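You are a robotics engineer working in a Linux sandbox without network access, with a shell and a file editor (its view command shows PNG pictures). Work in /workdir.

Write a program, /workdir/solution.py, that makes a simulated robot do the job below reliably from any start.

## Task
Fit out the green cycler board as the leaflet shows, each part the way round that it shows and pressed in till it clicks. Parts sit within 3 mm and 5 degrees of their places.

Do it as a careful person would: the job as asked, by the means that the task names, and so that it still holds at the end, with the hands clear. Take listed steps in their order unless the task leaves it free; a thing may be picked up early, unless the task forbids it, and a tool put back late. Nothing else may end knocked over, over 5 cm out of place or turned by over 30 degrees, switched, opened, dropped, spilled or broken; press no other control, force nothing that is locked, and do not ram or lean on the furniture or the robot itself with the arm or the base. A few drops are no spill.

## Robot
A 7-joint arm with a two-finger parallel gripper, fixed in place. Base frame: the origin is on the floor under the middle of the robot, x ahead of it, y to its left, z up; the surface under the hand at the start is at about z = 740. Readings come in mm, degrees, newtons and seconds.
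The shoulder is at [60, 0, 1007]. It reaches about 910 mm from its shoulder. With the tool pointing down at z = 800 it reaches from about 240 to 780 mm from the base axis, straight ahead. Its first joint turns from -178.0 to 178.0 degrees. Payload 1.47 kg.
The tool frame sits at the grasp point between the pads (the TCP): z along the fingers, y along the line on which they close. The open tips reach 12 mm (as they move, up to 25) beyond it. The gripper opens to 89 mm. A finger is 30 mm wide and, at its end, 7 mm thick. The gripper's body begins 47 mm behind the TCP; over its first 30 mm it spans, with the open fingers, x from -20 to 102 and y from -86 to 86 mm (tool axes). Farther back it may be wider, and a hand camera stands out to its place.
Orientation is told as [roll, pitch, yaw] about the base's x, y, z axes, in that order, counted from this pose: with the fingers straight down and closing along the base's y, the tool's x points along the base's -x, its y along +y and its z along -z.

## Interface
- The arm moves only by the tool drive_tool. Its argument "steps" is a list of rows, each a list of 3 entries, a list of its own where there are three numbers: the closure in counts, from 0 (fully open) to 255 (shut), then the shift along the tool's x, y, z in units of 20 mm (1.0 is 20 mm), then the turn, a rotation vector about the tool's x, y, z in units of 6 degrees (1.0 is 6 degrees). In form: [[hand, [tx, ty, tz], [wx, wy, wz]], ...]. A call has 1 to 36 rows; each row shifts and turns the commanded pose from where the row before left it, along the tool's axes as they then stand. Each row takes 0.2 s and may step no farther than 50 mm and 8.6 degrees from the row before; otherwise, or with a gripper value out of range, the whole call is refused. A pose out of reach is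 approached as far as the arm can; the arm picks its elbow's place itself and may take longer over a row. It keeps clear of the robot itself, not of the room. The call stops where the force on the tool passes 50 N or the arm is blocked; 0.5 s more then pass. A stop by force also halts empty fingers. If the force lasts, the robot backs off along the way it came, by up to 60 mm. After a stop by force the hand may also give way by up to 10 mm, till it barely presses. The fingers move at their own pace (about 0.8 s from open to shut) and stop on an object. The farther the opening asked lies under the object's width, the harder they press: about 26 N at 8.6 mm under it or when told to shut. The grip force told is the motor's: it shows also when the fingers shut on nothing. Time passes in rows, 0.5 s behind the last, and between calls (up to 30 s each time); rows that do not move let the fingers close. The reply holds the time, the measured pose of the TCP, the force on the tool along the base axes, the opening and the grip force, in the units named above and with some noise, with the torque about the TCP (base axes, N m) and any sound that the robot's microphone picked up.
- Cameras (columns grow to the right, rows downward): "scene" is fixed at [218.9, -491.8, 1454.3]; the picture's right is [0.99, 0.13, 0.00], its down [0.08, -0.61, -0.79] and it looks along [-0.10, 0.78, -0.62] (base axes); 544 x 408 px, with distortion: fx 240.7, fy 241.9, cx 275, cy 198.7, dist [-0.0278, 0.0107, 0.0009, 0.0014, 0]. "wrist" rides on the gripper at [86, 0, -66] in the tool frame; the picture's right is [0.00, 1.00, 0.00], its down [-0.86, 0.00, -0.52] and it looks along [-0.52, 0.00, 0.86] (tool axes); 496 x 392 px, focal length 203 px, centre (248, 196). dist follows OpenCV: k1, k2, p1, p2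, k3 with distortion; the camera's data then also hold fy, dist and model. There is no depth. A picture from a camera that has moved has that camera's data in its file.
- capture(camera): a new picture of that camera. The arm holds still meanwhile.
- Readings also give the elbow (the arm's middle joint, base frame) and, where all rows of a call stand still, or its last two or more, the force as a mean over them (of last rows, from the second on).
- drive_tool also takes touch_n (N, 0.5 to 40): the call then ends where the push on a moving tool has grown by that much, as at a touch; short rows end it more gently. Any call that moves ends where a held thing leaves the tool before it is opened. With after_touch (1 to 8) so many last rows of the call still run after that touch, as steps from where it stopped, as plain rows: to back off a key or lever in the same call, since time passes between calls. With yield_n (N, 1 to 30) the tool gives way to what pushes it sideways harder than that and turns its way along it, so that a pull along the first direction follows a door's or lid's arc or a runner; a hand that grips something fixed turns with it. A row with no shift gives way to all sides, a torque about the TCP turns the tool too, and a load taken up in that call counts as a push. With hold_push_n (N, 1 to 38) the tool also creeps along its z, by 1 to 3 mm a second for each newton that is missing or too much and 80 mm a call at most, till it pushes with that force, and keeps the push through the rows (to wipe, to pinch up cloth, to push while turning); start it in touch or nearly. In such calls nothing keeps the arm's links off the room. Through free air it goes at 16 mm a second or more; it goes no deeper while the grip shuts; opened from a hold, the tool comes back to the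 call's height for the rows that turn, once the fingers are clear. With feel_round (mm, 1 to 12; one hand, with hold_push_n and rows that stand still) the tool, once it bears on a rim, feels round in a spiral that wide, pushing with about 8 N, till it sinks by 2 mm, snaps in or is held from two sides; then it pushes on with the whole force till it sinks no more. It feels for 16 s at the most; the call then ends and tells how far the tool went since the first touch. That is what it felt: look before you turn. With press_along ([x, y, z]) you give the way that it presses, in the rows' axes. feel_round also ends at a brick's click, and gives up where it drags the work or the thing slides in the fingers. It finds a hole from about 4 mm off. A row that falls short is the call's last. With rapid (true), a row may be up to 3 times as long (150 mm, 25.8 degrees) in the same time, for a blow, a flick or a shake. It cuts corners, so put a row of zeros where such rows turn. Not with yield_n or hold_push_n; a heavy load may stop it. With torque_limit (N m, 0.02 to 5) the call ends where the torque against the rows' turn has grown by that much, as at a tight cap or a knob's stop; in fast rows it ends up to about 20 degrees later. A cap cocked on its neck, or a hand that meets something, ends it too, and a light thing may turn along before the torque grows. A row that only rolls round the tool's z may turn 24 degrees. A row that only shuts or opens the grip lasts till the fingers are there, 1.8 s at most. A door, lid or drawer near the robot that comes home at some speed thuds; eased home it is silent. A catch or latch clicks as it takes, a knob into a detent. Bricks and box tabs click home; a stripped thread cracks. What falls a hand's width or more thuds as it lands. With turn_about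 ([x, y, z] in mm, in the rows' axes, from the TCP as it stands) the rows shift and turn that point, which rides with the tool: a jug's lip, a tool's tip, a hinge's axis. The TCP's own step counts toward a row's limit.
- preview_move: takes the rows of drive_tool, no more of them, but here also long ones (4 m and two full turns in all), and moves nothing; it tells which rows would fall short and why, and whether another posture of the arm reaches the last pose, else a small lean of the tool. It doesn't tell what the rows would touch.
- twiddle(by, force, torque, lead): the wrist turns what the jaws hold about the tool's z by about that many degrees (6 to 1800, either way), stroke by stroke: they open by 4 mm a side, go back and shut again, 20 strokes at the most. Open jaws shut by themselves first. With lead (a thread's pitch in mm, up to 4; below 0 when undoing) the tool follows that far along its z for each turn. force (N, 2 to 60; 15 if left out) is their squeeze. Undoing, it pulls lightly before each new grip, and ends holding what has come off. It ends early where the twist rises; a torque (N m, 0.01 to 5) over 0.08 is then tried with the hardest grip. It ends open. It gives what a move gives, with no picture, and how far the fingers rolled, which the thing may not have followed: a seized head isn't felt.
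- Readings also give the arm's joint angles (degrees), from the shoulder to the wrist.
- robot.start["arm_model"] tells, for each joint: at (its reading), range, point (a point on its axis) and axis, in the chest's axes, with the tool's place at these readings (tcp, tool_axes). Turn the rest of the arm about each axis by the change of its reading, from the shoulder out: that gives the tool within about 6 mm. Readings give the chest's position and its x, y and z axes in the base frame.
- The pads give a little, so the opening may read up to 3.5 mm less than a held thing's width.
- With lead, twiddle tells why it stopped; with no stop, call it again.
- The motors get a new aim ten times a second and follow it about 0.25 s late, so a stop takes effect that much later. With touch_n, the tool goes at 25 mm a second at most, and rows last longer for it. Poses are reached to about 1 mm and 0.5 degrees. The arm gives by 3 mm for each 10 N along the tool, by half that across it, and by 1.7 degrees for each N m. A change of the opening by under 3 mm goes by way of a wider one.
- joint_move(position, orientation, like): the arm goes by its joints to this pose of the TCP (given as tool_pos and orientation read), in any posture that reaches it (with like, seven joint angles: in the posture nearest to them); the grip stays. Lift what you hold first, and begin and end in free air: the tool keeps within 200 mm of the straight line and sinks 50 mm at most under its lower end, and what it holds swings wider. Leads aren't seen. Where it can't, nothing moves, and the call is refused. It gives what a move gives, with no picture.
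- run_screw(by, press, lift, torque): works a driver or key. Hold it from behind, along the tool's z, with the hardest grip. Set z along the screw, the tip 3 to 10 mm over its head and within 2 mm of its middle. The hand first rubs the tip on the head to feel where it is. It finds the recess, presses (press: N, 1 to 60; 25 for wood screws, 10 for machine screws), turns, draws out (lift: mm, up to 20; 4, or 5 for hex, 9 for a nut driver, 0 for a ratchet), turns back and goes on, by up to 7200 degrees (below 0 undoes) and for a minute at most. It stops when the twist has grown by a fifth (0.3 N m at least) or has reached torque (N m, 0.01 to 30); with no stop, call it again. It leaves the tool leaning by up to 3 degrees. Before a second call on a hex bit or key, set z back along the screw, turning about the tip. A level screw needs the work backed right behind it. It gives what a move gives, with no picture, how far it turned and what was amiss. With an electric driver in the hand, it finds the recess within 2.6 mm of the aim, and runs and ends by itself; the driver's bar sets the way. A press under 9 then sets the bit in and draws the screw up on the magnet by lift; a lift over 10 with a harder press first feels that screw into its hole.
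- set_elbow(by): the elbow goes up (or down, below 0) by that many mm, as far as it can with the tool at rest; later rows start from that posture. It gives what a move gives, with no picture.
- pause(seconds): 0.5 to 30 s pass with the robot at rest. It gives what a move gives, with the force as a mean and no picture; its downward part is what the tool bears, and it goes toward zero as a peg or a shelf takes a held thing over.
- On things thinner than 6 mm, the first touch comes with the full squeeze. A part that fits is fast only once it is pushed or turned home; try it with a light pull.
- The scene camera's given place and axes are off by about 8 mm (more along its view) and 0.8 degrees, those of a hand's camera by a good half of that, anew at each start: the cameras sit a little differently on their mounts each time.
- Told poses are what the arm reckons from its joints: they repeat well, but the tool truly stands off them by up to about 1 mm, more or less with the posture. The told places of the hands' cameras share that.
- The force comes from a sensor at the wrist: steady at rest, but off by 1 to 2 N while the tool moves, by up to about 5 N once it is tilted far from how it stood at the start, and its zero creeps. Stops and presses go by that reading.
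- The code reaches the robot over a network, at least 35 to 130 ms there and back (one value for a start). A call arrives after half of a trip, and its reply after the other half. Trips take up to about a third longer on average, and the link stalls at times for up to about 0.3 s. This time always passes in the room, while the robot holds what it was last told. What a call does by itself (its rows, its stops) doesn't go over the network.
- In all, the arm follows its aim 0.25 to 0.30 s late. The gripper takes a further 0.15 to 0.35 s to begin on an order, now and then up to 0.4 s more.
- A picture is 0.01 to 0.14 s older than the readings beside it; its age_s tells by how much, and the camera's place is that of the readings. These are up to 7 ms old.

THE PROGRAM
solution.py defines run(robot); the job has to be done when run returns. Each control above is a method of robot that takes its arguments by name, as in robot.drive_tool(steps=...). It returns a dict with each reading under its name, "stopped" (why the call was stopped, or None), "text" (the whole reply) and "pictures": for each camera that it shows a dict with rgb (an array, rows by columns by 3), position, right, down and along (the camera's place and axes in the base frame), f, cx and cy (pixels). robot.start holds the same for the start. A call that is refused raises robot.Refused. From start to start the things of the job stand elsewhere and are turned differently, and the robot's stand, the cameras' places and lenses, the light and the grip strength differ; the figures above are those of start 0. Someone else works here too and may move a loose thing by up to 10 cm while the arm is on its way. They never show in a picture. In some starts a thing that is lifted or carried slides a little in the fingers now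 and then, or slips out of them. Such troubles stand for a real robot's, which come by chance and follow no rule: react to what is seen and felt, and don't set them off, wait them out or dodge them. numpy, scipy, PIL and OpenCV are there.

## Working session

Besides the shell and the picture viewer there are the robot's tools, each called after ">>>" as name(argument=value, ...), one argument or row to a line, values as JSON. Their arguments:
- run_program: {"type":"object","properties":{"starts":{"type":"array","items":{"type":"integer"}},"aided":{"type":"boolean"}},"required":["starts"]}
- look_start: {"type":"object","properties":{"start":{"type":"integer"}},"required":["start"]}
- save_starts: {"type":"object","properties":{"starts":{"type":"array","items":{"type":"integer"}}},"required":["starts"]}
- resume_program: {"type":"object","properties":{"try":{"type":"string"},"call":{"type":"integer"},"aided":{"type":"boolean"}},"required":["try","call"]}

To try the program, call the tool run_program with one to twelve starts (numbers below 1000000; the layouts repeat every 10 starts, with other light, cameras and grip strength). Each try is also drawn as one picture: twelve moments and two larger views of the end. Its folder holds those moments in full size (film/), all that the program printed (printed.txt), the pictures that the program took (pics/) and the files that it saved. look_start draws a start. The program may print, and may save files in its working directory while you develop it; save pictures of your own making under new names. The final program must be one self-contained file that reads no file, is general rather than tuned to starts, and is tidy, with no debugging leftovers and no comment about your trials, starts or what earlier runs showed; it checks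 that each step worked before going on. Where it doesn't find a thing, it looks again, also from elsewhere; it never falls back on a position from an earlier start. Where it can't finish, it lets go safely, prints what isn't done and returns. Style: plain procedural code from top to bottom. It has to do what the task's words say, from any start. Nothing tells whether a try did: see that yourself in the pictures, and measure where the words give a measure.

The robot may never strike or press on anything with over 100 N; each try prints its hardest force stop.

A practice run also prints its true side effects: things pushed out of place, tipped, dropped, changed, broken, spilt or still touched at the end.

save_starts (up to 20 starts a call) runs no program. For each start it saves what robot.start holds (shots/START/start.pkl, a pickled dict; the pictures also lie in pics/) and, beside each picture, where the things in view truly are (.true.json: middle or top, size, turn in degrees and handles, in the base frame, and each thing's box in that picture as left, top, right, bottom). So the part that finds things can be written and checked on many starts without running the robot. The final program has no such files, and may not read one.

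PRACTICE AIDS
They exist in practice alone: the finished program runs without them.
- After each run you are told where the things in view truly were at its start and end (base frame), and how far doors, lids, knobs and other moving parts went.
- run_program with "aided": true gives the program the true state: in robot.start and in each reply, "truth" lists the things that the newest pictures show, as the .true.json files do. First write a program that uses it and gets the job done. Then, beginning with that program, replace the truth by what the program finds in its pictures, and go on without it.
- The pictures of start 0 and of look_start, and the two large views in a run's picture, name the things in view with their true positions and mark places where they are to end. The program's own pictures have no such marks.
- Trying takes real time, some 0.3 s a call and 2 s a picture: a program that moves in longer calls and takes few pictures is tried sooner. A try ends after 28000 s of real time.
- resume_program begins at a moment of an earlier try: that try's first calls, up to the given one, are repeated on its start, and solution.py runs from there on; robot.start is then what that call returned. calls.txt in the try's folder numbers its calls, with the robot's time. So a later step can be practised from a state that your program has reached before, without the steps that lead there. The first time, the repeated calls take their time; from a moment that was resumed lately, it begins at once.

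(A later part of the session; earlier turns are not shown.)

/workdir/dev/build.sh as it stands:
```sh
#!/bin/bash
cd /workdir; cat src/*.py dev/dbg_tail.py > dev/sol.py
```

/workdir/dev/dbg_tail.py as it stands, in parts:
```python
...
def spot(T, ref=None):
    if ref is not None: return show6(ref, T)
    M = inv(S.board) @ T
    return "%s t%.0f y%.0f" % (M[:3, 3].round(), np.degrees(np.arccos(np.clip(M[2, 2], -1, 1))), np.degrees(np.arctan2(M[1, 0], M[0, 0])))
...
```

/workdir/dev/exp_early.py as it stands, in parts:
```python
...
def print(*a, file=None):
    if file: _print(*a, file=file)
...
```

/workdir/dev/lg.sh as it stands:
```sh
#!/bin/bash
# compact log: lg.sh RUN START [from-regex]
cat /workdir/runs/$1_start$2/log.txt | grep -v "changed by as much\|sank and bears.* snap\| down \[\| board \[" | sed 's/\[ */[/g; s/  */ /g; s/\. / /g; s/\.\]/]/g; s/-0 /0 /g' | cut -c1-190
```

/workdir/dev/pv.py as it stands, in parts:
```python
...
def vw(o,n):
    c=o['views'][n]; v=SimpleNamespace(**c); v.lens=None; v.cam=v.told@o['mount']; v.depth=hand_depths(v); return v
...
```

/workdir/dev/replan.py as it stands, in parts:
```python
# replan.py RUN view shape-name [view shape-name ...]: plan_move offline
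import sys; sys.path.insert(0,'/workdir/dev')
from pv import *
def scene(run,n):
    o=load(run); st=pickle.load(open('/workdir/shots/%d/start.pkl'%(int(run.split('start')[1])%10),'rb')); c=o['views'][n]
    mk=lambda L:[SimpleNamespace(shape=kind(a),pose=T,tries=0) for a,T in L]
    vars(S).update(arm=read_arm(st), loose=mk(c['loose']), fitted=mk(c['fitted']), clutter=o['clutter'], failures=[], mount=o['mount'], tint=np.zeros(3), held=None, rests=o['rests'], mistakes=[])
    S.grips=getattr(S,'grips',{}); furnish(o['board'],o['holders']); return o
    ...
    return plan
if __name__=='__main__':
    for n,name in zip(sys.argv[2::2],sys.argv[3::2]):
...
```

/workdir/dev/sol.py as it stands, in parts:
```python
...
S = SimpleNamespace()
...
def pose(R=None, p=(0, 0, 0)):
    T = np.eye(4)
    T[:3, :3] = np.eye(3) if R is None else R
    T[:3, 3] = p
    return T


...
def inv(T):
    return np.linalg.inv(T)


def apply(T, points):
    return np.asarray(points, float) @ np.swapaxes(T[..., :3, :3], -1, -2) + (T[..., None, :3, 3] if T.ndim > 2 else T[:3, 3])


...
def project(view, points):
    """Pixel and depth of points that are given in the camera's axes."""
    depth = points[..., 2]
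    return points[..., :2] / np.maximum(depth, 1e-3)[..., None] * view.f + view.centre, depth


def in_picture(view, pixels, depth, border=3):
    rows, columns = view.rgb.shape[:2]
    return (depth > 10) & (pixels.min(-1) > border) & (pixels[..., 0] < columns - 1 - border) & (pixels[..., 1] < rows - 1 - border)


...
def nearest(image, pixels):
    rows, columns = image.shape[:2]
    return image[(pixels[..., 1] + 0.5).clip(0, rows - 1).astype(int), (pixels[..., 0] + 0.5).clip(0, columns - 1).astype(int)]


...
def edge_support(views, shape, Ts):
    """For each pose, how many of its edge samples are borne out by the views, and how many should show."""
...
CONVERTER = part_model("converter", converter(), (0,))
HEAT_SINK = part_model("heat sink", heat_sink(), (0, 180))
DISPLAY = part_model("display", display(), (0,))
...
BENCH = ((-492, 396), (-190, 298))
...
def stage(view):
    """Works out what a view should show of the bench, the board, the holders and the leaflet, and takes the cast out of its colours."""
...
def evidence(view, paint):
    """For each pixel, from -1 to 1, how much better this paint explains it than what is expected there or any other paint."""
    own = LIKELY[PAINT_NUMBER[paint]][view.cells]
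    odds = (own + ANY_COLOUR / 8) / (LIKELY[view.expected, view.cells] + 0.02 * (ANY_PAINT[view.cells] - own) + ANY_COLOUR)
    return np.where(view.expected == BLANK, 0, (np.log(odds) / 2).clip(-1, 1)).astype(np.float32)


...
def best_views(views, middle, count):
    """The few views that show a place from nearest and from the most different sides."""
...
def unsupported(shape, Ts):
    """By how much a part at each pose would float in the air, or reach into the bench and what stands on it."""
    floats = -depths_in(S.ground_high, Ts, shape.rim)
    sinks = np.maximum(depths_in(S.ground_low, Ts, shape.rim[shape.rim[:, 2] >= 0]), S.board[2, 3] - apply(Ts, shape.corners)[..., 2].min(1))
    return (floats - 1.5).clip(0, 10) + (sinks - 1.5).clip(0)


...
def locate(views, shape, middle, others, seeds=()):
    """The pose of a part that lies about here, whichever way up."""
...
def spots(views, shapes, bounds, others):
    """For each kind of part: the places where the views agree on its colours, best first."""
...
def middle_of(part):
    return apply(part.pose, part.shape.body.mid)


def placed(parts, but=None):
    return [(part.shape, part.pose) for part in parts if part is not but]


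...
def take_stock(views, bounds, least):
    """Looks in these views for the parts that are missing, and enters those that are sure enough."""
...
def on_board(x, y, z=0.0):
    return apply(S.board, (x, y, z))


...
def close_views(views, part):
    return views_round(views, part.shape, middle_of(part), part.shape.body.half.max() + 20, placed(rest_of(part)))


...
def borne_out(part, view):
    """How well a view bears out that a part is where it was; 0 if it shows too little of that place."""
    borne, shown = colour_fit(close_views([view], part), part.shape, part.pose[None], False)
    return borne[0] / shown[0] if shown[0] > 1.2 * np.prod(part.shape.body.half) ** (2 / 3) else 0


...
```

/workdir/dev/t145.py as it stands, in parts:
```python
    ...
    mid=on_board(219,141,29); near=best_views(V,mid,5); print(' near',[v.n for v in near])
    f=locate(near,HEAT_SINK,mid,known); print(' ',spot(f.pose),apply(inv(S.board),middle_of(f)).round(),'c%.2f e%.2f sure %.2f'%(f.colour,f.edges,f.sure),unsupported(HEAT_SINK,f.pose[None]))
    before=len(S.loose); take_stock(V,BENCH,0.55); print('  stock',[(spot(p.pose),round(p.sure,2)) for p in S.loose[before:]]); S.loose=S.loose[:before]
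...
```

```bash
cd /workdir && for s in 0 8 2; do echo "## $s"; dev/lg.sh 078 $s | grep -n "====\|lost\|DROP\|stock\|set down\|plan display\|plan converter\|ABORT\|end;" | awk -F: '{print $2}' | tail -32 | cut -c1-150; done
```

```text
## 0
 902 #80 lost yellow fuse [294 -200 79] t47 y63
1115 #117 ==== step 6 blue fuse
1184 #121 DROP blue fuse [-79 39 96] t14 y-87
1194 #121 lost blue fuse [-80 39 96] t14 y-87
1238 #126 lost blue fuse [24 87 14] t98 y7
1687 #179 ==== step 7 green fuse
1736 #182 ==== step 8 terminal block
1764 #183 DROP terminal block [-88 -56 85] t0 y5
1774 #183 lost terminal block [-88 -56 84] t0 y5
1838 #189 ==== step 9 terminal block
1861 #190 DROP terminal block [309 73 88] t89 y-103
1871 #190 lost terminal block [309 73 88] t89 y-103
1963 #199 ==== step 10 terminal block
2042 #205 ==== step 11 terminal block
2178 #216 ==== step 12 converter
2195 #218 plan converter 1.1 seat [254 30 17] t0 y-3 tilt 0.0 0.0 [46 46] carry 0.6 press 1.1
2240 #221 ==== step 13 heat sink
2288 #224 ==== step 14 display
2288 #224 plan display 1.4 seat [92 -165 7] t1 y156 tilt 1.0 0.0 [36 36] carry 0.5 press 1.0
2312 #225 DROP display [96 -149 86] t1 y139
2322 #225 lost display [96 -150 86] t1 y139
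2367 #232 plan display 10.3 rest [69 -180 13] t176 y139 tilt 31.0 60.0 [36 36] carry 1.0 press 5.3
2407 #237 plan display 10.3 rest [70 -179 13] t177 y-41 tilt 30.0 60.0 [36 36] carry 1.0 press 2.2
2453 #242 lost display [269 -123 43] t89 y-72
2674 #279 ==== step 15 red knob
2698 #280 DROP red knob [171 -46 78] t0 y-7
2708 #280 lost red knob [171 -46 78] t0 y-7
2798 #290 ==== step 16 white knob
2856 #296 ==== step 5 yellow fuse
3062 #330 ==== step 6 blue fuse
3476 #381 ==== step 14 display
3706 #418 end; cpu 394 fitted 14
## 8
1037 #83 lost terminal block [97 72 105] t1 y-39
1097 #89 ==== step 9 terminal block
1154 #93 DROP terminal block [240 97 90] t16 y97
1164 #93 lost terminal block [241 97 90] t16 y97
1226 #99 ==== step 10 terminal block
1369 #110 ==== step 11 terminal block
1566 #136 ==== step 12 converter
1589 #137 DROP red knob [124 -19 87] t0 y169
1599 #137 lost red knob [124 -19 87] t0 y169
1614 #140 plan converter 1.1 seat [149 -112 7] t0 y-94 tilt 0.0 0.0 [46 46] carry 0.6 press 1.1
1636 #141 DROP converter [140 -44 88] t0 y-56
1647 #141 lost converter [139 -45 88] t0 y-56
1661 #144 plan converter 10.4 rest [178 27 29] t177 y-117 tilt 42.0 50.0 [46 46] carry 1.5 press 30.1
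1701 #147 plan converter 4.7 seat [-330 -35 46] t90 y-18 tilt 60.0 30.0 [46 46] carry 1.1 press 2.6
1718 #149 lost converter [-330 -35 46] t90 y-18
1925 #186 ==== step 14 display
1925 #186 plan display 3.1 seat [285 116 11] t19 y76 tilt 12.0 30.0 [36 36] carry 1.0 press 2.2
1974 #189 ==== step 15 red knob
2021 #193 lost red knob [132 -153 9] t88 y122
2171 #208 lost red knob [-316 -27 26] t87 y126
2342 #224 ==== step 16 white knob
2409 #230 DROP white knob [129 -80 79] t0 y-170
2419 #230 lost white knob [129 -80 79] t0 y-169
2670 #268 lost white knob [-465 63 10] t88 y179
2752 #278 lost white knob [-463 64 9] t90 y-3
2984 #318 ==== step 12 converter
3014 #322 plan converter 1.4 seat [-362 -53 15] t22 y-164 tilt 22.0 0.0 [46 46] carry 0.6 press 1.2
3060 #325 ==== step 13 heat sink
3087 #326 DROP heat sink [172 71 88] t0 y0
3098 #326 lost heat sink [172 71 88] t0 y0
3153 #332 ==== step 16 white knob
3365 #369 end; cpu 276 fitted 16
## 2
1516 #137 ==== step 13 heat sink
1546 #138 DROP heat sink [196 51 88] t19 y111
1558 #138 lost heat sink [196 51 88] t19 y111
1766 #175 ==== step 14 display
1766 #175 plan display 2.5 seat [166 -7 9] t45 y97 tilt 45.0 0.0 [66 66] carry 0.9 press 1.6
1800 #178 plan display 3.0 seat [166 -27 10] t44 y99 tilt 34.0 10.0 [66 66] carry 0.9 press 1.9
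1847 #182 plan display 2.1 seat [162 -42 9] t45 y90 tilt 35.0 10.0 [66 66] carry 0.8 press 1.5
1902 #186 plan display 3.3 seat [162 -42 10] t44 y91 tilt 54.0 10.0 [66 66] carry 0.9 press 1.6
1956 #190 plan display 3.4 seat [162 -42 10] t45 y91 tilt 15.0 30.0 [66 66] carry 0.9 press 1.7
2012 #194 plan display 3.8 seat [162 -42 10] t46 y91 tilt 16.0 30.0 [66 66] carry 0.9 press 1.6
2058 #198 plan display 4.6 seat [162 -42 9] t45 y90 tilt 35.0 10.0 [66 66] carry 0.8 press 1.5
2112 #202 plan display 5.7 seat [162 -42 9] t45 y90 tilt 35.0 10.0 [66 66] carry 0.9 press 1.8
2149 #205 plan display 5.1 seat [165 -42 10] t33 y90 tilt 13.0 20.0 [66 66] carry 1.1 press 2.0
2195 #209 plan display 5.6 seat [162 -42 10] t44 y90 tilt 54.0 10.0 [66 66] carry 1.0 press 1.9
2252 #213 plan display 6.0 rest [162 -42 9] t45 y90 tilt 5.0 50.0 [66 66] carry 0.9 press 1.5
2298 #217 plan display 6.2 seat [162 -41 9] t44 y90 tilt 14.0 30.0 [66 66] carry 1.2 press 2.4
2342 #221 plan display 6.5 rest [162 -42 10] t44 y91 tilt 14.0 30.0 [66 66] carry 2.0 press 16.7
2369 #222 ==== step 15 red knob
2417 #225 ==== step 16 white knob
2476 #229 DROP white knob [98 -36 76] t0 y73
2486 #229 lost white knob [99 -36 76] t0 y73
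2571 #237 lost white knob [-9 -148 10] t90 y90
2678 #250 ==== step 11 terminal block
2872 #284 ==== step 13 heat sink
2951 #290 ==== step 14 display
2964 #292 plan display 2.2 seat [161 -42 9] t46 y90 tilt 36.0 10.0 [66 66] carry 0.9 press 1.6
2990 #293 DROP display [141 -35 87] t33 y61
3002 #293 lost display [141 -35 87] t33 y61
3054 #300 plan display 14.2 rest [178 -34 14] t180 y-90 tilt 10.0 10.0 [66 66] carry 0.9 press 1.6
3097 #303 plan display 10.0 rest [-277 -8 31] t180 y90 tilt 40.0 50.0 [36 36] carry 1.0 press 2.7
3134 #306 plan display 4.8 seat [-268 -8 45] t89 y9 tilt 59.0 30.0 [36 36] carry 0.5 press 0.9
3208 #312 end; cpu 249 fitted 16
```

```bash
cd /workdir && dev/lg.sh 078 0 | awk '$1>=2380 && $1<=2680' | cut -c1-150 | head -30; echo; dev/lg.sh 078 8 | awk '$1>=1660 && $1<=1930' | cut -c1-150 | head -30; OMP_NUM_THREADS=1 python dev/pv.py 078_start0 3 0.8 240 241 242 243 244 245
```

```text
2381 #234 refit display 5 [70 -180 14] t180 y139 c0.59 e0.61 lead 0.00
2390 #235 refit display 5 [70 -180 14] t180 y-41 c0.59 e0.61 lead 0.00
2399 #236 refit display 5 [70 -180 14] t179 y139 c0.60 e0.60 lead 0.00
2407 #237 refit display 5 [70 -179 13] t177 y-41 c0.61 e0.58 lead 0.00
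2407 #237 plan display 10.3 rest [70 -179 13] t177 y-41 tilt 30.0 60.0 [36 36] carry 1.0 press 2.2
2414 #238 track [-0.2 -0.5 0.2 0.7] c0.53 e0.65
2433 #239 in hand [-0.1 0.2 0 ] c-0.08 e0.69 [-3.2 -0.1 4 ] c-0.03 e0.69 [5.2 0.2 7.6] c0.53 e0.52 0.3 0 
2441 #240 track [0.1 -0.4 -0.2 0.6] c-0.10 e0.65
2447 #241 refit display 1 [269 -123 43] t89 y-72 c0.99 e0.81 lead 0.21
2453 #242 lost display [269 -123 43] t89 y-72
2674 #279 ==== step 15 red knob
2674 #279 plan red knob 1.5 seat [240 -56 17] t0 y-150 tilt 0.0 0.0 [29.8 30 ] carry 0.7 press 1.5

1661 #144 plan converter 10.4 rest [178 27 29] t177 y-117 tilt 42.0 50.0 [46 46] carry 1.5 press 30.1
1667 #145 track [0.1 0.1 0.4 0.3] c0.85 e0.92
1667 #145 refit converter 4 [178 27 29] t177 y-117 c0.82 e0.77 lead 0.09
1692 #146 in hand [0 -0.3 0 ] c-0.01 e0.81 [-2.1 0 4 ] c-0.01 e0.35 [0.1 -0.3 -0.1] c0.01 e0.83 1.0 0 
1701 #147 track [-0.1 0.1 0.4 0.3] c0.01 e0.72
1701 #147 plan converter 4.7 seat [-330 -35 46] t90 y-18 tilt 60.0 30.0 [46 46] carry 1.1 press 2.6
1708 #148 track [0.2 -0.1 -0.1 0.3] c-0.01 e0.51
1718 #149 lost converter [-330 -35 46] t90 y-18
1925 #186 ==== step 14 display
1925 #186 plan display 3.1 seat [285 116 11] t19 y76 tilt 12.0 30.0 [36 36] carry 1.0 press 2.2
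```

View /tmp/a.png

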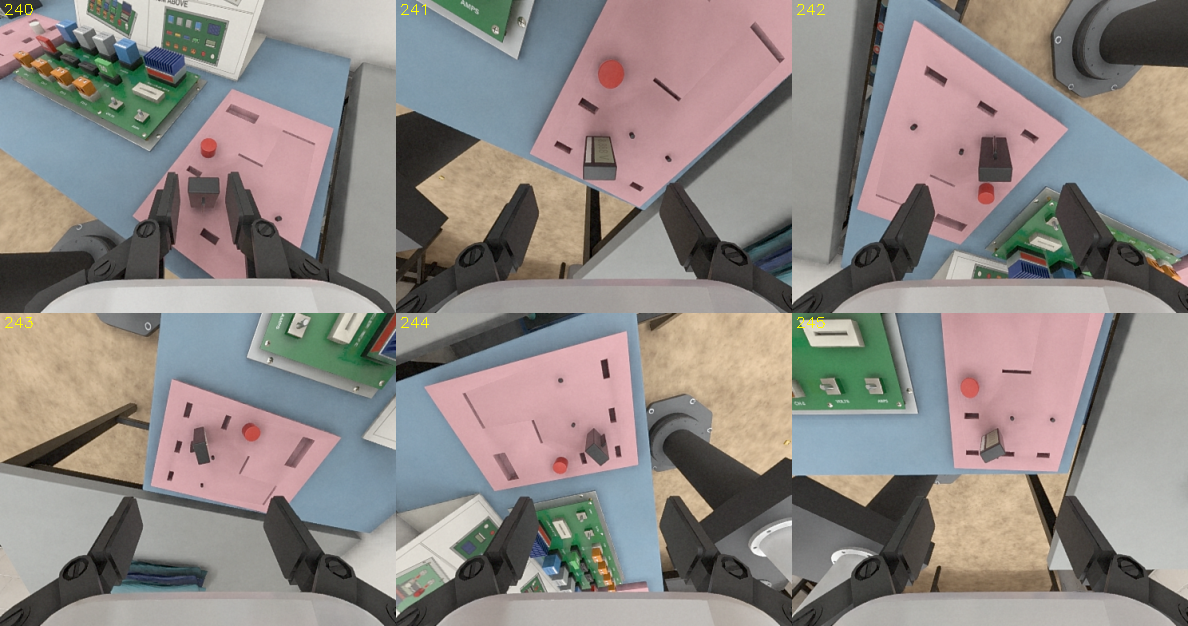

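```bash
cd /workdir && dev/build.sh >/dev/null; cat > dev/tup.py <<'EOF'
import sys; sys.path.insert(0,'/workdir/dev')
from replan import *
def case(run,n,shape,trace,sets,lostview,fitview):
    o=scene(run,n); S.loose=[p for p in S.loose if p.shape is not shape]
    known=placed(S.loose+S.fitted)
    fs=[f for f in o['fits'] if f[0]==fitview]
    if fs:
        T=fs[-1][2]; part=SimpleNamespace(shape=shape,pose=T)
        for k in (fitview,fitview+1,lostview):
            v=stage(vw(o,k)); print('borne',k,'%.2f'%borne_out(part,v), 'edges %.2f'%(lambda f,c:f[0]/max(c[0],1))(*edge_support(close_views([v],part),shape,T[None])))
    for k,ns in sets.items():
        V=[stage(vw(o,i)) for i in ns]
        pl=next(spots(V,[shape],BENCH,known))
        print(k,len(V),[(round(float(s),3),apply(inv(S.board),p).round()) for s,p in pl[:8]])
        mid=on_board(*trace); near=best_views(V,mid,5); print(' near',[v.n if hasattr(v,'n') else 0 for v in near])
        f=locate(near,shape,mid,known); print(' ',spot(f.pose),apply(inv(S.board),middle_of(f)).round(),'c%.2f e%.2f sure %.2f'%(f.colour,f.edges,f.sure),unsupported(shape,f.pose[None]))
        before=len(S.loose); take_stock(V,BENCH,0.72 if k=='trace' else 0.55); print('  stock',[(p.shape.name,spot(p.pose),round(p.sure,2)) for p in S.loose[before:]]); S.loose=S.loose[:before]
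    return o
if __name__=='__main__':
    if '0' in sys.argv: case('078_start0',243,DISPLAY,(269,-123,43),dict(trace=[243,244,245],s90=range(246,263)),242,240)
    if '8' in sys.argv: case('078_start8',150,CONVERTER,(-330,-35,46),dict(trace=[150,151,152],s90=range(153,170)),149,147)
EOF
OMP_NUM_THREADS=1 python dev/tup.py 0 > /tmp/t0.txt 2>&1 & OMP_NUM_THREADS=1 python dev/tup.py 8 > /tmp/t8.txt 2>&1; wait; cat /tmp/t0.txt /tmp/t8.txt; OMP_NUM_THREADS=1 python dev/pv.py 078_start8 3 0.8 147 148 149 150 151 152
```

```text
borne 240 0.02 edges 0.65
borne 241 0.21 edges 0.53
borne 242 -0.30 edges 0.60
trace 3 [(0.042, array([ 268., -118.,   51.]))]
 near [0, 0, 0]
  [ 268. -122.   44.] t89 y-67 [ 265. -116.   44.] c0.01 e0.69 sure 0.70 [0.]
  stock []
s90 17 [(0.072, array([-464.,  -10.,    7.])), (0.045, array([-456.,   54.,    7.])), (0.038, array([-316.,   98.,    7.])), (0.037, array([-416.,  -10.,    7.])), (0.036, array([-268.,   98.,    3.])), (0.03, array([220.,  70.,   3.]))]
 near [0, 0, 0, 0, 0]
  [ 268. -122.   45.] t91 y110 [ 265. -116.   45.] c0.28 e0.61 sure 0.75 [0.]
  stock []
borne 147 0.07 edges 0.72
borne 148 0.04 edges 0.40
borne 149 -0.47 edges 0.45
trace 3 [(0.161, array([-460.,   50.,   11.])), (0.149, array([-468.,  -10.,   11.])), (0.086, array([-416.,   -6.,   11.])), (0.055, array([-460., -142.,    7.])), (0.045, array([-416., -126.,    7.])), (0.042, array([-416.,  -86.,    7.])), (0.04, array([-328.,  -34.,   47.]))]
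 near [0, 0, 0]
  [-330.  -35.   46.] t90 y-151 [-324.  -32.   46.] c-0.05 e0.65 sure 0.62 [0.]
  stock []
s90 17 [(0.161, array([-468.,  -14.,    7.])), (0.148, array([-460.,   54.,    7.])), (0.135, array([-420.,  -10.,    7.])), (0.056, array([-472., -122.,    7.])), (0.048, array([-416., -110.,    7.]))]
 near [0, 0, 0, 0, 0]
  [-330.  -35.   46.] t90 y-127 [-324.  -32.   46.] c-0.10 e0.66 sure 0.61 [0.]
  stock []
```

View /tmp/a.png

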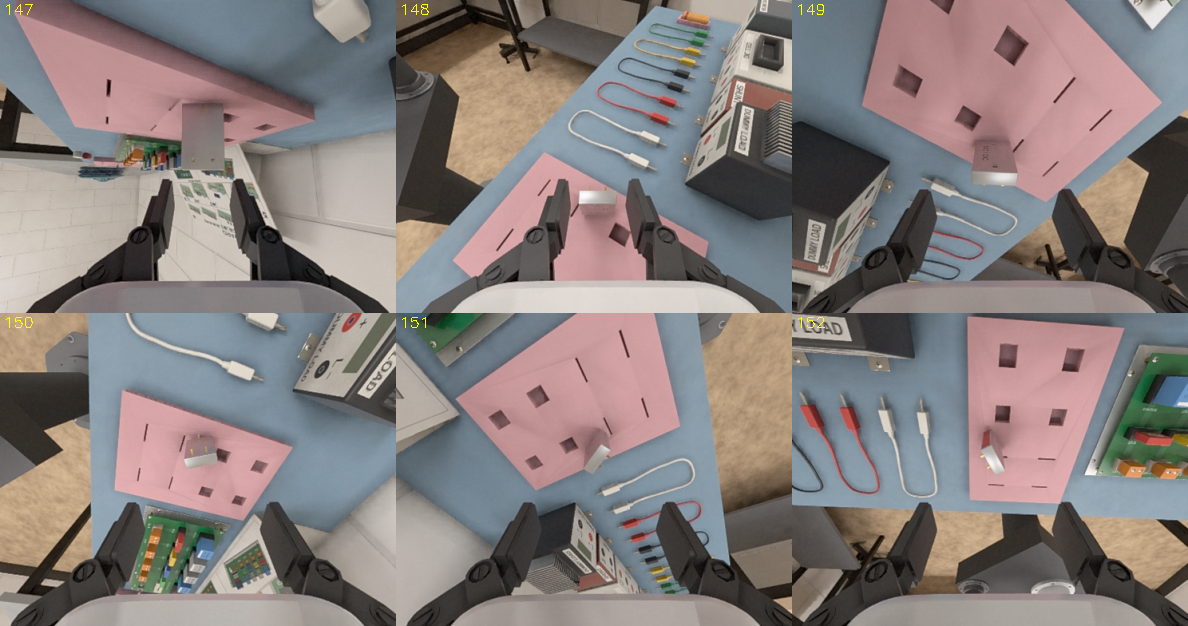

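```bash
cd /workdir && cat > dev/tcol.py <<'EOF'
import sys; sys.path.insert(0,'/workdir/dev')
from replan import *
def cols(run,n,shape,fitview,ns):
    o=scene(run,n); T=[f for f in o['fits'] if f[0]==fitview][-1][2]
    skin=shape.skins[1]; skin=skin[skin[:,8]==0]
    for k in ns:
        v=stage(vw(o,k)); col=(cv2.GaussianBlur(v.rgb.astype('f4'),(0,0),.6)+8)*np.exp(S.tint)-8
        ev=evidence(v,shape.paint)
        M=inv(v.cam)@T; eye=inv(M)[:3,3]
        for face in np.unique(skin[:,7]):
            s=skin[skin[:,7]==face]; s=s[(np.abs(s[:,:3]-shape.body.mid)/shape.body.half<0.75).sum(1)>=2]
            fc=((eye-s[:,:3])*s[:,3:6]).sum(1)/np.linalg.norm(eye-s[:,:3],axis=1)
            if len(s) and fc.mean()>0.25:
                px,d=project(v,apply(M,s[:,:3])); ok=in_picture(v,px,d)&(nearest(v.depth,px)>d-3)
                if ok.sum()>10: print(k,s[0,3:6],'%.2f'%fc.mean(),np.median(nearest(col,px[ok]),0).round(),'ev %.2f'%nearest(ev,px[ok]).mean())
cols('078_start0',243,DISPLAY,240,[240,241,242,243,244,245,246,247,248])
cols('078_start8',150,CONVERTER,147,[147,148,149,150,151,152])
EOF
OMP_NUM_THREADS=1 python dev/tcol.py; cat dev/stock.py; sed -n 1,400p src/j_grips.py
```

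```text
240 [-1. -0. -0.] 0.94 [50. 47. 45.] ev 1.00
241 [-1. -0. -0.] 0.79 [81. 78. 76.] ev 0.96
241 [0. 0. 1.] 0.47 [85. 73. 56.] ev -0.27
242 [-1. -0. -0.] 0.79 [41. 39. 36.] ev 1.00
242 [-0. -0. -1.] 0.48 [41. 27. 26.] ev -0.73
243 [-1. -0. -0.] 0.90 [42. 39. 37.] ev 1.00
243 [0. 1. 0.] 0.32 [63. 41. 41.] ev -1.00
244 [-1. -0. -0.] 0.90 [52. 50. 47.] ev 1.00
245 [-1. -0. -0.] 0.90 [69. 66. 64.] ev 1.00
245 [0. 0. 1.] 0.31 [96. 76. 61.] ev -0.47
246 [-1. -0. -0.] 0.76 [51. 48. 46.] ev 1.00
246 [0. 1. 0.] 0.32 [61. 39. 39.] ev -1.00
246 [0. 0. 1.] 0.42 [88. 72. 57.] ev -0.24
247 [-1. -0. -0.] 0.82 [48. 46. 43.] ev 0.99
247 [-0. -0. -1.] 0.47 [41. 27. 27.] ev -0.83
248 [-1. -0. -0.] 0.69 [73. 71. 69.] ev 1.00
248 [-0. -1. -0.] 0.62 [38. 25. 24.] ev -0.84
147 [-0. -0. -1.] 0.96 [121. 102.  97.] ev 0.19
148 [1. 0. 0.] 0.96 [168. 160. 152.] ev 0.92
149 [1. 0. 0.] 0.78 [206. 200. 190.] ev 0.76
149 [0. 0. 1.] 0.50 [128.  87.  86.] ev -1.00
150 [1. 0. 0.] 0.88 [145. 138. 128.] ev 1.00
150 [-0. -0. -1.] 0.38 [121.  87.  85.] ev -0.90
151 [1. 0. 0.] 0.88 [143. 135. 123.] ev 1.00
151 [0. 1. 0.] 0.25 [129.  87.  87.] ev -1.00
152 [1. 0. 0.] 0.88 [217. 215. 207.] ev 0.83
# stock.py RUN...: take_stock offline on the survey views; compares with what the run had
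import sys; sys.path.insert(0,'/workdir/dev')
from replan import *
for run in sys.argv[1:]:
    o=scene(run,21); old=S.loose; S.loose=[]; S.clutter=0*S.clutter
    n=next(i for i,c in enumerate(o['views']) if c['loose'])
    V=[stage(vw(o,i)) for i in range(1,n)]; V=[stage(v) for v in V]
    take_stock(V,BENCH,0.55)
    odd=[(p.shape.name,spot(p.pose),round(p.sure,2)) for p in S.loose if not any(q.shape is p.shape and np.linalg.norm(middle_of(p)-middle_of(q))<4 for q in old)]
    print(run,len(S.loose),odd,[(p.shape.name[:9],"c%.2f e%.2f"%(p.colour,p.edges)) for p in S.loose if p.shape.name in('heat sink','blue fuse')],'min sure %.2f'%min(p.sure for p in S.loose),flush=True)


# ---------------------------------------------------------------- choosing grips

GAPS = ((5.0, 0.0), (2.5, 0.8))
SETTING_DOWN = 3.0
FACES = np.array([turn("x", 0), turn("x", -90), turn("x", 90), turn("y", 90), turn("y", -90), turn("x", 180)])


def grips_of(shape):
    """The ways to hold a part: the tool's pose in the part's frame, the width that it closes on, a number that is shared by grips
    with the same direction, and how poor the hold is for carrying and for pressing."""
    body, rows = shape.body, []
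    pins = [b for b in shape.solids[1:] if b.half[0] > 3.5 and b.mid[1] == 0]
    for k in (0,) + (() if shape.round else (1,)) + ((2,) if pins or shape.round else ()):
        side, up = np.delete(np.eye(3), k, 0)
        width, middle = 2 * body.half[k] + shape.pins * (k == 2), body.mid - UP * shape.pins / 2 * (k == 2)
        barrel = shape.round and k == 0
        along, high = np.meshgrid(spread(3 if barrel else body.half @ side, 1), spread(body.half @ up, 1))
        face = along.reshape(-1, 1) * side + high.reshape(-1, 1) * up
        face = face[np.hypot(face[:, 0], face[:, 1]) < body.half[0]] if shape.round else face
        for angle, hand in itertools.product(range(0, 360, 10), (1, -1)):
            z, y = np.sin(np.radians(angle)) * side - np.cos(np.radians(angle)) * up, hand * np.eye(3)[k]
            R = np.stack([np.cross(y, z), y, z], 1)
            reach = body.half[0] if shape.round and k == 2 else np.abs(z) @ body.half
            for tip, aside in itertools.product(np.arange(3.5 - reach, min(reach + 8, 33 - reach), 1.25), range(-24, 25, 4)):
                under = face[(face @ z < tip - 0.5) & (np.abs(face @ R[:, 0] - aside) < 14.5)]
                firm = np.sqrt(len(under) * (2 if barrel else 1))
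                if firm > 4.5 and (k < 2 or not pins or any(b.mid @ z < tip - 1.5 and abs(b.mid @ R[:, 0] - aside) < 13 for b in pins)):
                    lever = abs(under.mean(0) @ side) * (3 if barrel else 1)
                    carry = (9 / firm) ** 2 + np.linalg.norm(under.mean(0)) / 40 + abs(aside) / 60 + width / 150 + 1.5 * (k == 2)
                    press = carry + (12 / firm) ** 2 + (lever / (0.3 * firm)) ** 2 if k < 2 else np.inf
                    rows.append((pose(R, middle + R @ (aside, 0, tip - fingertip(width))), width, 1000 * k + 2 * angle + hand + 1, carry, press))
    return SimpleNamespace(**dict(zip(("tools", "widths", "ways", "carry", "press"), map(np.array, zip(*rows)))))


def tilt_of(tools):
    return np.degrees(np.arccos((-tools[..., 2, 2]).clip(-1, 1)))


def way_out(tools):
    """The direction in which the fingers leave a part: as near to straight up as they can slide along its faces."""
    return unit(UP - tools[..., :3, 1] * tools[..., 2:3, 1])


def raised(tools, by):
    tools = tools.copy()
    tools[..., :3, 3] += by * way_out(tools)
    return tools


def awkwardness(tools, widths):
    """The least that these poses of the hand cost on open ground: more the more they lean, infinite where they would meet that ground."""
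    costs = (tilt_of(tools) / 55) ** 2 + (np.degrees(np.arcsin(np.abs(tools[:, 2, 1]).clip(0, 1))) / 35) ** 2
    for width in np.unique(widths):
        for points, margin in ((finger_points(width, 99), 0.8), (body_points(width + 10), 5)):
            outer = points[ConvexHull(points).vertices]
            costs[(widths == width) & ((tools[:, 2, :3] @ outer.T).min(1) + tools[:, 2, 3] < S.board[2, 3] + margin)] = np.inf
    return np.where(tilt_of(tools) < 66, costs, np.inf)


def within_reach(tools, ways, costs):
    """The costs, raised by the arm's strain, and infinite for each direction of grip that it cannot take up with something to spare."""
    ways = ways * 100 + (np.linalg.norm(tools[:, :2, 3], axis=1).clip(740, 1100) - 740) // 6
    usable = np.flatnonzero(np.isfinite(costs))
    kinds, first = np.unique(ways[usable], return_index=True)
    if len(kinds) == 0:
        return costs
    far = raised(tools[usable[first]], 30)
    far[:, :2, 3] += 6 * unit(far[:, :2, 3])
    joints, good = postures(far)
    strains = np.where(good & (arm_depths(joints) < -30), strain(joints, far), np.inf)
    return costs + strains[np.searchsorted(kinds, ways).clip(0, len(kinds) - 1)]


def squeeze_in(room, tools, widths, spans):
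    """What it costs to bring the fingers to these poses among the things in the room, and how wide they open there.
    They must clear a span, and close to a width."""
    costs, openings = np.full(len(tools), np.inf), np.zeros(len(tools))
    for width, span in np.unique(np.column_stack([widths, np.maximum(widths, np.ceil(spans - 0.3))]), axis=0):
        some = np.flatnonzero((widths == width) & (np.maximum(widths, np.ceil(spans - 0.3)) == span))
        some = some[depths_in(room.fingers, tools[some], finger_points(span + 3, 16))[:, 0] < 0]
        shut = crowding(room, tools[some], width)
        some, shut = some[np.isfinite(shut)], shut[np.isfinite(shut)]
        for gap, price in GAPS if len(some) and span < 80 else ():
            cost = np.maximum(shut, crowding(room, tools[some], span + 2 * gap)) + price
            askew = np.isfinite(cost) & (np.abs(tools[some, 2, 1]) > 0.08)
            for back in (8, 18, 35) if askew.any() else ():
                cost[askew] = np.maximum(cost[askew], crowding(room, raised(tools[some[askew]], back), span + 2 * gap, 5))
            better = cost < costs[some]
            costs[some[better]], openings[some[better]] = cost[better], span + 2 * gap
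    for failed in S.failures:
        costs += 2.5 * ((angle_between(tools, failed) < 17) & (np.linalg.norm((tools - failed)[:, :3, 3], axis=1) < 25))
    return costs, openings


def cheapest(room, least, widths, *ends):
    """Gives the cost, the number and the openings of the grips that fit in at each end (tool poses and spans), cheapest first."""
    order, pool = np.argsort(least)[:np.isfinite(least).sum()], []
    for first in range(0, len(order), 150):
        some = order[first:first + 150]
        while pool and pool[0][0] <= least[some[0]] + 0.15:
            yield heapq.heappop(pool)
        costs, openings = least[some], np.zeros((len(some), len(ends)))
        for n, (tools, spans) in enumerate(ends):
            alive = np.isfinite(costs)
            cost, openings[alive, n] = squeeze_in(room, tools[some[alive]], widths[some[alive]], spans[some[alive]])
            costs[alive] += cost
        for cost, number, opening in zip(costs, some, openings):
            if np.isfinite(cost):
                heapq.heappush(pool, (cost, number, tuple(opening)))
    yield from sorted(pool)


def options(grips, poses, prices):
    """The grips that are possible on open ground for a part at any of these poses, with the least that each costs."""
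    parts = []
    for n, T in enumerate(poses):
        some = np.flatnonzero(np.isfinite(prices) & (grips.tools[:, :3, 2] @ T[2, :3] < -0.4))
        tools = T @ grips.tools[some]
        least = awkwardness(tools, grips.widths[some]) + prices[some]
        parts.append([column[np.isfinite(least)] for column in (tools, some, grips.ways[some] + 10000 * n, least, np.full(len(some), n))])
    tools, numbers, ways, least, which = map(np.concatenate, zip(*parts))
    return SimpleNamespace(tools=tools, numbers=numbers, least=within_reach(tools, ways, least), which=which, widths=grips.widths[numbers])


def pick_options(part, grips, skews):
    """The grips on a part where it lies. A part that is taken askew is held by two edges, or turns in between the fingers."""
    shape, middle, T = part.shape, shift(middle_of(part)), part.pose
    poses, prices = [middle @ turn("z", skew) @ inv(middle) @ T for skew in skews], [(skew / 13) ** 2 + 0.7 * (skew != 0) for skew in skews]
    if shape.round and abs(T[2, 2]) > 0.9:
        poses, prices = [T @ turn("z", a) for a in range(0, 180, 15)], np.zeros(12)
    elif shape.round:
        poses = [U @ turn("z", np.degrees(np.arctan2(-T[2, 0], T[2, 1]))) for U in poses]
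    found = options(grips, poses, 0 * grips.carry)
    found.least += np.array(prices)[found.which]
    across = np.einsum("nj,nkj->nk", found.tools[:, :3, 1], apply(T, shape.corners if not shape.round else shape.rim)[None] - found.tools[:, None, :3, 3])
    found.spans = 2 * np.abs(across).max(1)
    return found


def steady_faces(shape):
    return FACES[1:3] if shape.name.endswith("fuse") else FACES[[0, 1, 5]] if shape.round else FACES


def resting_on(shape, face, place, yaw=0.0):
    """The pose of a part that lies on one of its faces at a place."""
    T = turn("z", yaw) @ face @ shift(-shape.body.mid)
    return shift(place - UP * apply(T, shape.corners)[:, 2].min()) @ T


def straight_in(room, picks, seats):
    """The best move that takes a part to its seat in one grip."""
    order = np.lexsort((seats.least, seats.numbers))
    first, last = (np.searchsorted(seats.numbers[order], picks.numbers, side) for side in ("left", "right"))
    one = np.concatenate([np.flatnonzero(first + k < last) for k in range(6)])
    two = order[np.concatenate([first[first + k < last] + k for k in range(6)])]
    for cost, n, openings in cheapest(room, picks.least[one] + seats.least[two], picks.widths[one], (picks.tools[one], picks.spans[one]), (seats.tools[two], picks.widths[one])):
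        return SimpleNamespace(cost=cost, pick=picks.tools[one[n]], number=picks.numbers[one[n]], openings=openings, place=shift(0, 0, 2) @ seats.tools[two[n]], seated=True)
    return None


def by_way_of_rest(room, part, others, picks, seats, limit):
    """The best move that sets a part down, in the open, in such a way that it can be taken from there to its seat."""
    shape, grips = part.shape, S.grips[part.shape.name]
    faces = steady_faces(shape)
    lying = [awkwardness(resting_on(shape, face, S.board[:3, 3]) @ grips.tools, grips.widths) for face in faces]
    onward, empty = [], room_for([])
    for flat in lying:
        cost, n, _ = next(cheapest(empty, seats.least + flat[seats.numbers], seats.widths, (seats.tools, seats.widths)), (np.inf, 0, ()))
        onward.append((cost, seats.numbers[n]))
    onward = [min([direct] + [(SETTING_DOWN + (flat + other + grips.carry).min() + further[0], (flat + other + grips.carry).argmin())
                              for other, further in zip(lying, onward)]) for flat, direct in zip(lying, onward)]
    totals = np.array([flat + cost for flat, (cost, _) in zip(lying, onward)])
    least = picks.least + (SETTING_DOWN + grips.carry + totals.min(0))[picks.numbers]
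    for cost, n, openings in itertools.islice(cheapest(room, np.where(least < limit, least, np.inf), picks.widths, (picks.tools, picks.spans)), 0, 60, 12):
        face = totals[:, picks.numbers[n]].argmin()
        rest = choose_rest(room, part, others, faces[face], *((grips.tools[k], grips.widths[k]) for k in (picks.numbers[n], onward[face][1])))
        if rest is not None and cost < limit:
            return SimpleNamespace(cost=cost, pick=picks.tools[n], number=picks.numbers[n], openings=(openings[0], rest[1]), place=rest[0], seated=False)
    return None


def choose_rest(room, part, others, face, *grips):
    """Where to set a part down in the first of two grips so that the second can follow: the tool's pose and its opening."""
    clear = np.linalg.norm(part.shape.body.half) + 12
    places = [place for place in S.rests if all(np.linalg.norm((place - middle_of(other))[:2]) > clear + np.linalg.norm(other.shape.body.half) for other in others)]
    if not places:
        return None
    poses = np.array([resting_on(part.shape, face, place, yaw + 15) for place in places for yaw in range(0, 360, 30)])
    (first, width), (second, next_width) = ((poses @ tool, np.full(len(poses), across)) for tool, across in grips)
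    least = (np.linalg.norm(poses[:, :2, 3] - S.board[:2, 3], axis=1) + np.linalg.norm(poses[:, :2, 3] - middle_of(part)[:2], axis=1)) / 1500
    least = least + np.abs(np.linalg.norm(poses[:, :2, 3], axis=1) - 540) / 400 + squeeze_in(room, second, next_width, next_width)[0]
    for tools in (first, second):
        least = within_reach(tools, np.arange(len(poses)), least)
    for _, n, openings in cheapest(room, least, width, (first, width)):
        return first[n], openings[0]
    return None


def plan_move(part, seat, others, aside=False):
    """The best next move of a part: straight into its seat, or else (or to put it aside) to a rest."""
    shape, room = part.shape, room_for(placed(others))
    if shape.name not in S.grips:
        S.grips[shape.name] = grips_of(shape)
    grips, best = S.grips[shape.name], None
    seats = options(grips, [shift(0, 0, -2) @ seat @ turn("z", a) for a in shape.fits], grips.press)
    seats.least += (tilt_of(seats.tools) / 45) ** 2
    for skews, enough in (((0,), 5.5), ((-24, -12, 12, 24), 0)):
        picks = pick_options(part, grips, skews)
        plan = None if aside or skews[0] else straight_in(room, picks, seats)
        best = plan if best is None or (plan is not None and plan.cost < best.cost) else best
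        if best is None or best.cost > SETTING_DOWN + 1.5:
            best = by_way_of_rest(room, part, others, picks, seats, np.inf if best is None else best.cost) or best
        if best is not None and (best.cost < enough or (not best.seated and squeeze_in(room, best.pick[None], *[grips.widths[[best.number]]] * 2)[0][0] < 1)):
            break
    return best


def pinches(part, R):
    """The ways to get some of a part between pads that are turned like this: rows of the tool's pose, the width and the pose to which the part
    turns between them, the span that they must clear, and how poor the hold is."""
    skin, body, middle = part.shape.skins[1], part.shape.body, middle_of(part)
    on_body = (np.abs(skin[:, :3] - body.mid) < body.half + 0.01).all(1)
    points, normals = apply(part.pose, skin[:, :3]) - middle, skin[:, 3:6] @ part.pose[:3, :3].T
    (x, y, z), facing = (points @ R).T, normals @ R[:, 1] * on_body
    aside, tip = (column.reshape(-1, 1) for column in np.meshgrid(range(-24, 25, 4), z[on_body].min() + np.array([4, 6, 8, 10, 13, 17, 22])))
    under = (np.abs(x - aside) < 14.5) & (z < tip - 0.5)
    firm = np.minimum(under @ (skin[:, 6] * (facing > 0.8)), under @ (skin[:, 6] * (facing < -0.8)))
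    swept = (z < tip + 1.5) & ((x - aside > -17) | (R[2, 0] < -0.1)) & ((x - aside < 17) | (R[2, 0] > 0.1))
    normal, skew = normals[facing.argmax()], np.degrees(np.arccos(min(facing.max(), 1)))
    width, square = np.ptp(points[on_body] @ normal).round(), turn(np.cross(normal, R[:, 1]) + 1e-9, skew) @ shift(-middle) @ part.pose
    for n in np.flatnonzero(firm > 16):
        low, high = y[swept[n]].min(), y[swept[n]].max()
        tool = pose(R, middle + R @ (aside[n, 0], (low + high) / 2, tip[n, 0] - fingertip(width)))
        yield tool, width, shift(middle + R[:, 1] * (low + high) / 2) @ square, high - low, 60 / firm[n] + (skew / 20) ** 2 + abs(aside[n, 0]) / 40


def plan_pinch(part, others):
    """The best way to lift out a part that offers none of the plain grips."""
    turns = [(turn("z", toward) @ turn("y", lean) @ turn("z", roll))[:3, :3] @ FINGERS_DOWN
             for lean in (0, 15, 30, 45) for toward in range(0, 360 if lean else 1, 30) for roll in range(0, 360, 15)]
    rows = [(*row, way) for way, R in enumerate(turns) if abs(R[2, 1]) < 0.55 for row in pinches(part, R)]
    if not rows:
        return None
    tools, widths, squares, spans, prices, ways = map(np.array, zip(*rows))
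    least = within_reach(tools, ways, awkwardness(tools, widths) + prices)
    for cost, n, openings in cheapest(room_for(placed(others)), least, widths, (tools, spans - 1)):
        return SimpleNamespace(cost=cost, pick=tools[n], width=widths[n], grip=inv(squares[n]) @ tools[n], openings=openings, seated=False)
    return None
```

```bash
cd /workdir && dev/lg.sh 078 2 | awk '($1>=1540 && $1<=1990) || ($1>=2870 && $1<=2995)' | cut -c1-150 | head -60; OMP_NUM_THREADS=1 python dev/pv.py 078_start2 3 0.8 139 140 141 176 183 187
```

```text
1546 #138 DROP heat sink [196 51 88] t19 y111
1553 #138 way 73 45 [-2 4 2 -1 -17 -13 74]
1558 #138 lost heat sink [196 51 88] t19 y111
1766 #175 ==== step 14 display
1766 #175 plan display 2.5 seat [166 -7 9] t45 y97 tilt 45.0 0.0 [66 66] carry 0.9 press 1.6
1782 #176 track [-0.5 0.5 0 0.5] c-0.77 e0.15
1791 #177 refit display 2 [165 -27 11] t48 y96 c1.46 e0.51 lead 0.10
1800 #178 refit display 3 [166 -27 10] t44 y99 c1.30 e0.57 lead 0.38
1800 #178 plan display 3.0 seat [166 -27 10] t44 y99 tilt 34.0 10.0 [66 66] carry 0.9 press 1.9
1809 #179 track [-0.1 -0.4 -0.5 0.2] c1.25 e0.59
1809 #179 refit display 4 [166 -27 10] t44 y99 c1.28 e0.53 lead 0.40
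1827 #180 refit display 1 [161 -42 7] t43 y89 c1.90 e0.74 lead 0.05
1836 #181 refit display 2 [165 -41 10] t34 y90 c1.35 e0.55 lead 0.00
1847 #182 refit display 3 [162 -42 9] t45 y90 c1.46 e0.64 lead 0.53
1847 #182 plan display 2.1 seat [162 -42 9] t45 y90 tilt 35.0 10.0 [66 66] carry 0.8 press 1.5
1860 #183 track [0.5 -0.6 -0.3 0.9] c1.42 e0.61
1881 #184 refit display 1 [161 -42 7] t40 y90 c1.97 e0.76 lead 0.51
1890 #185 refit display 2 [165 -43 10] t33 y90 c1.40 e0.57 lead 0.08
1902 #186 refit display 3 [162 -42 10] t44 y91 c1.40 e0.62 lead 0.22
1902 #186 plan display 3.3 seat [162 -42 10] t44 y91 tilt 54.0 10.0 [66 66] carry 0.9 press 1.6
1915 #187 track [0.4 0 -0.4 1 ] c1.58 e0.60
1936 #188 refit display 1 [161 -42 7] t42 y89 c1.92 e0.75 lead 0.42
1944 #189 refit display 2 [165 -42 10] t33 y90 c1.40 e0.55 lead 0.05
1956 #190 refit display 3 [162 -42 10] t45 y91 c1.38 e0.66 lead 0.26
1956 #190 plan display 3.4 seat [162 -42 10] t45 y91 tilt 15.0 30.0 [66 66] carry 0.9 press 1.7
1970 #191 track [0.5 -0.1 0 0.7] c0.84 e0.70
2872 #284 ==== step 13 heat sink
2872 #284 plan heat sink 9.4 rest [171 6 26] t157 y0 tilt 27.0 40.0 [44 44] carry 1.5 press 49.3
2880 #285 track [0 0.7 0.4 0.2] c0.92 e0.82
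2880 #285 refit heat sink 4 [171 7 26] t157 y0 c0.86 e0.65 lead 0.31
2902 #286 in hand [-0.1 -0.5 0 ] c0.92 e0.65 [-2.8 -0.5 4 ] c0.97 e0.64 [-2.8 -0.5 4.3] c0.95 e0.82 0.6 1 
2910 #287 track [-0.7 0.2 0.1 0.6] c0.83 e0.82
2910 #287 plan heat sink 3.9 seat [-269 -45 45] t90 y178 tilt 60.0 30.0 [44 44] carry 0.9 press 1.8
2916 #288 track [-0.4 0.5 -0.2 0.9] c0.29 e0.57
2937 #289 in hand [0 0.1 0 ] c0.12 e0.63 [-1.1 -0.2 4 ] c0.61 e0.34 [2.8 0 6.9] c0.84 e0.32 1.9 0 
2946 #289 touch [0 -0.3 0.1 -0.3 -0.2 0.2] [0.2 1.3 -1.3] 1
2951 #290 standing [-0.1 -0.1 -0.4 -0.3] c1.54 e0.76
2951 #290 ==== step 14 display
2955 #291 refit display 1 [161 -42 6] t41 y91 c1.91 e0.73 lead 0.81
2964 #292 refit display 2 [161 -42 9] t46 y90 c1.45 e0.69 lead 0.21
2964 #292 plan display 2.2 seat [161 -42 9] t46 y90 tilt 36.0 10.0 [66 66] carry 0.9 press 1.6
2971 #293 track [0.6 -0.5 -0.2 0.5] c1.45 e0.61
2985 #293 lifted [0 0 0] 56.0 [0.2 -0.1 -0.3] 0.04
2987 #293 lifted [0 0 0] 56.0 [0.1 -0.2 -0.4] 0.05
2990 #293 DROP display [141 -35 87] t33 y61
```

View /tmp/a.png

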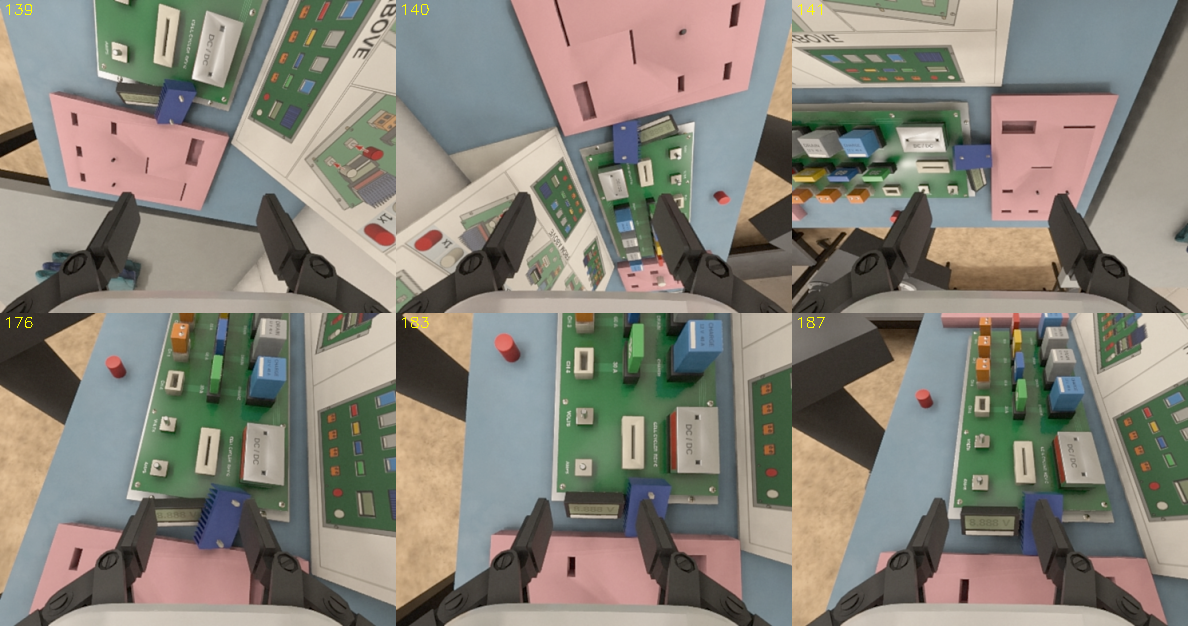

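```bash
cd /workdir && cat >> dev/tup.py <<'EOF'
    if '2' in sys.argv: case('078_start2',139,HEAT_SINK,(171,6,22),dict(trace=[139,140,141],s90=range(142,159)),0,-5)
EOF
OMP_NUM_THREADS=1 python dev/tup.py 2; OMP_NUM_THREADS=1 python - <<'EOF'
import sys; sys.path.insert(0,'/workdir/dev')
from replan import *
o=scene('078_start2',139); print([(p.shape.name,spot(p.pose)) for p in S.loose])
EOF
```

```text
trace 3 [(0.18, array([156.,  26.,  31.])), (0.172, array([188.,  18.,  15.]))]
 near [0, 0, 0]
  [172.  18.  32.] t143 y-11 [168.  15.  26.] c0.77 e0.69 sure 0.99 [0.]
  stock []
s90 17 [(0.257, array([188.,  10.,  15.]))]
 near [0, 0, 0, 0, 0]
  [172.  17.  31.] t144 y-10 [169.  14.  25.] c0.68 e0.47 sure 0.77 [0.]
  stock []
[('white knob', '[-276.   -8.   17.] t0 y-120'), ('display', '[166.  -7.   9.] t45 y97'), ('red knob', '[  -0. -140.   -0.] t0 y-60')]
```

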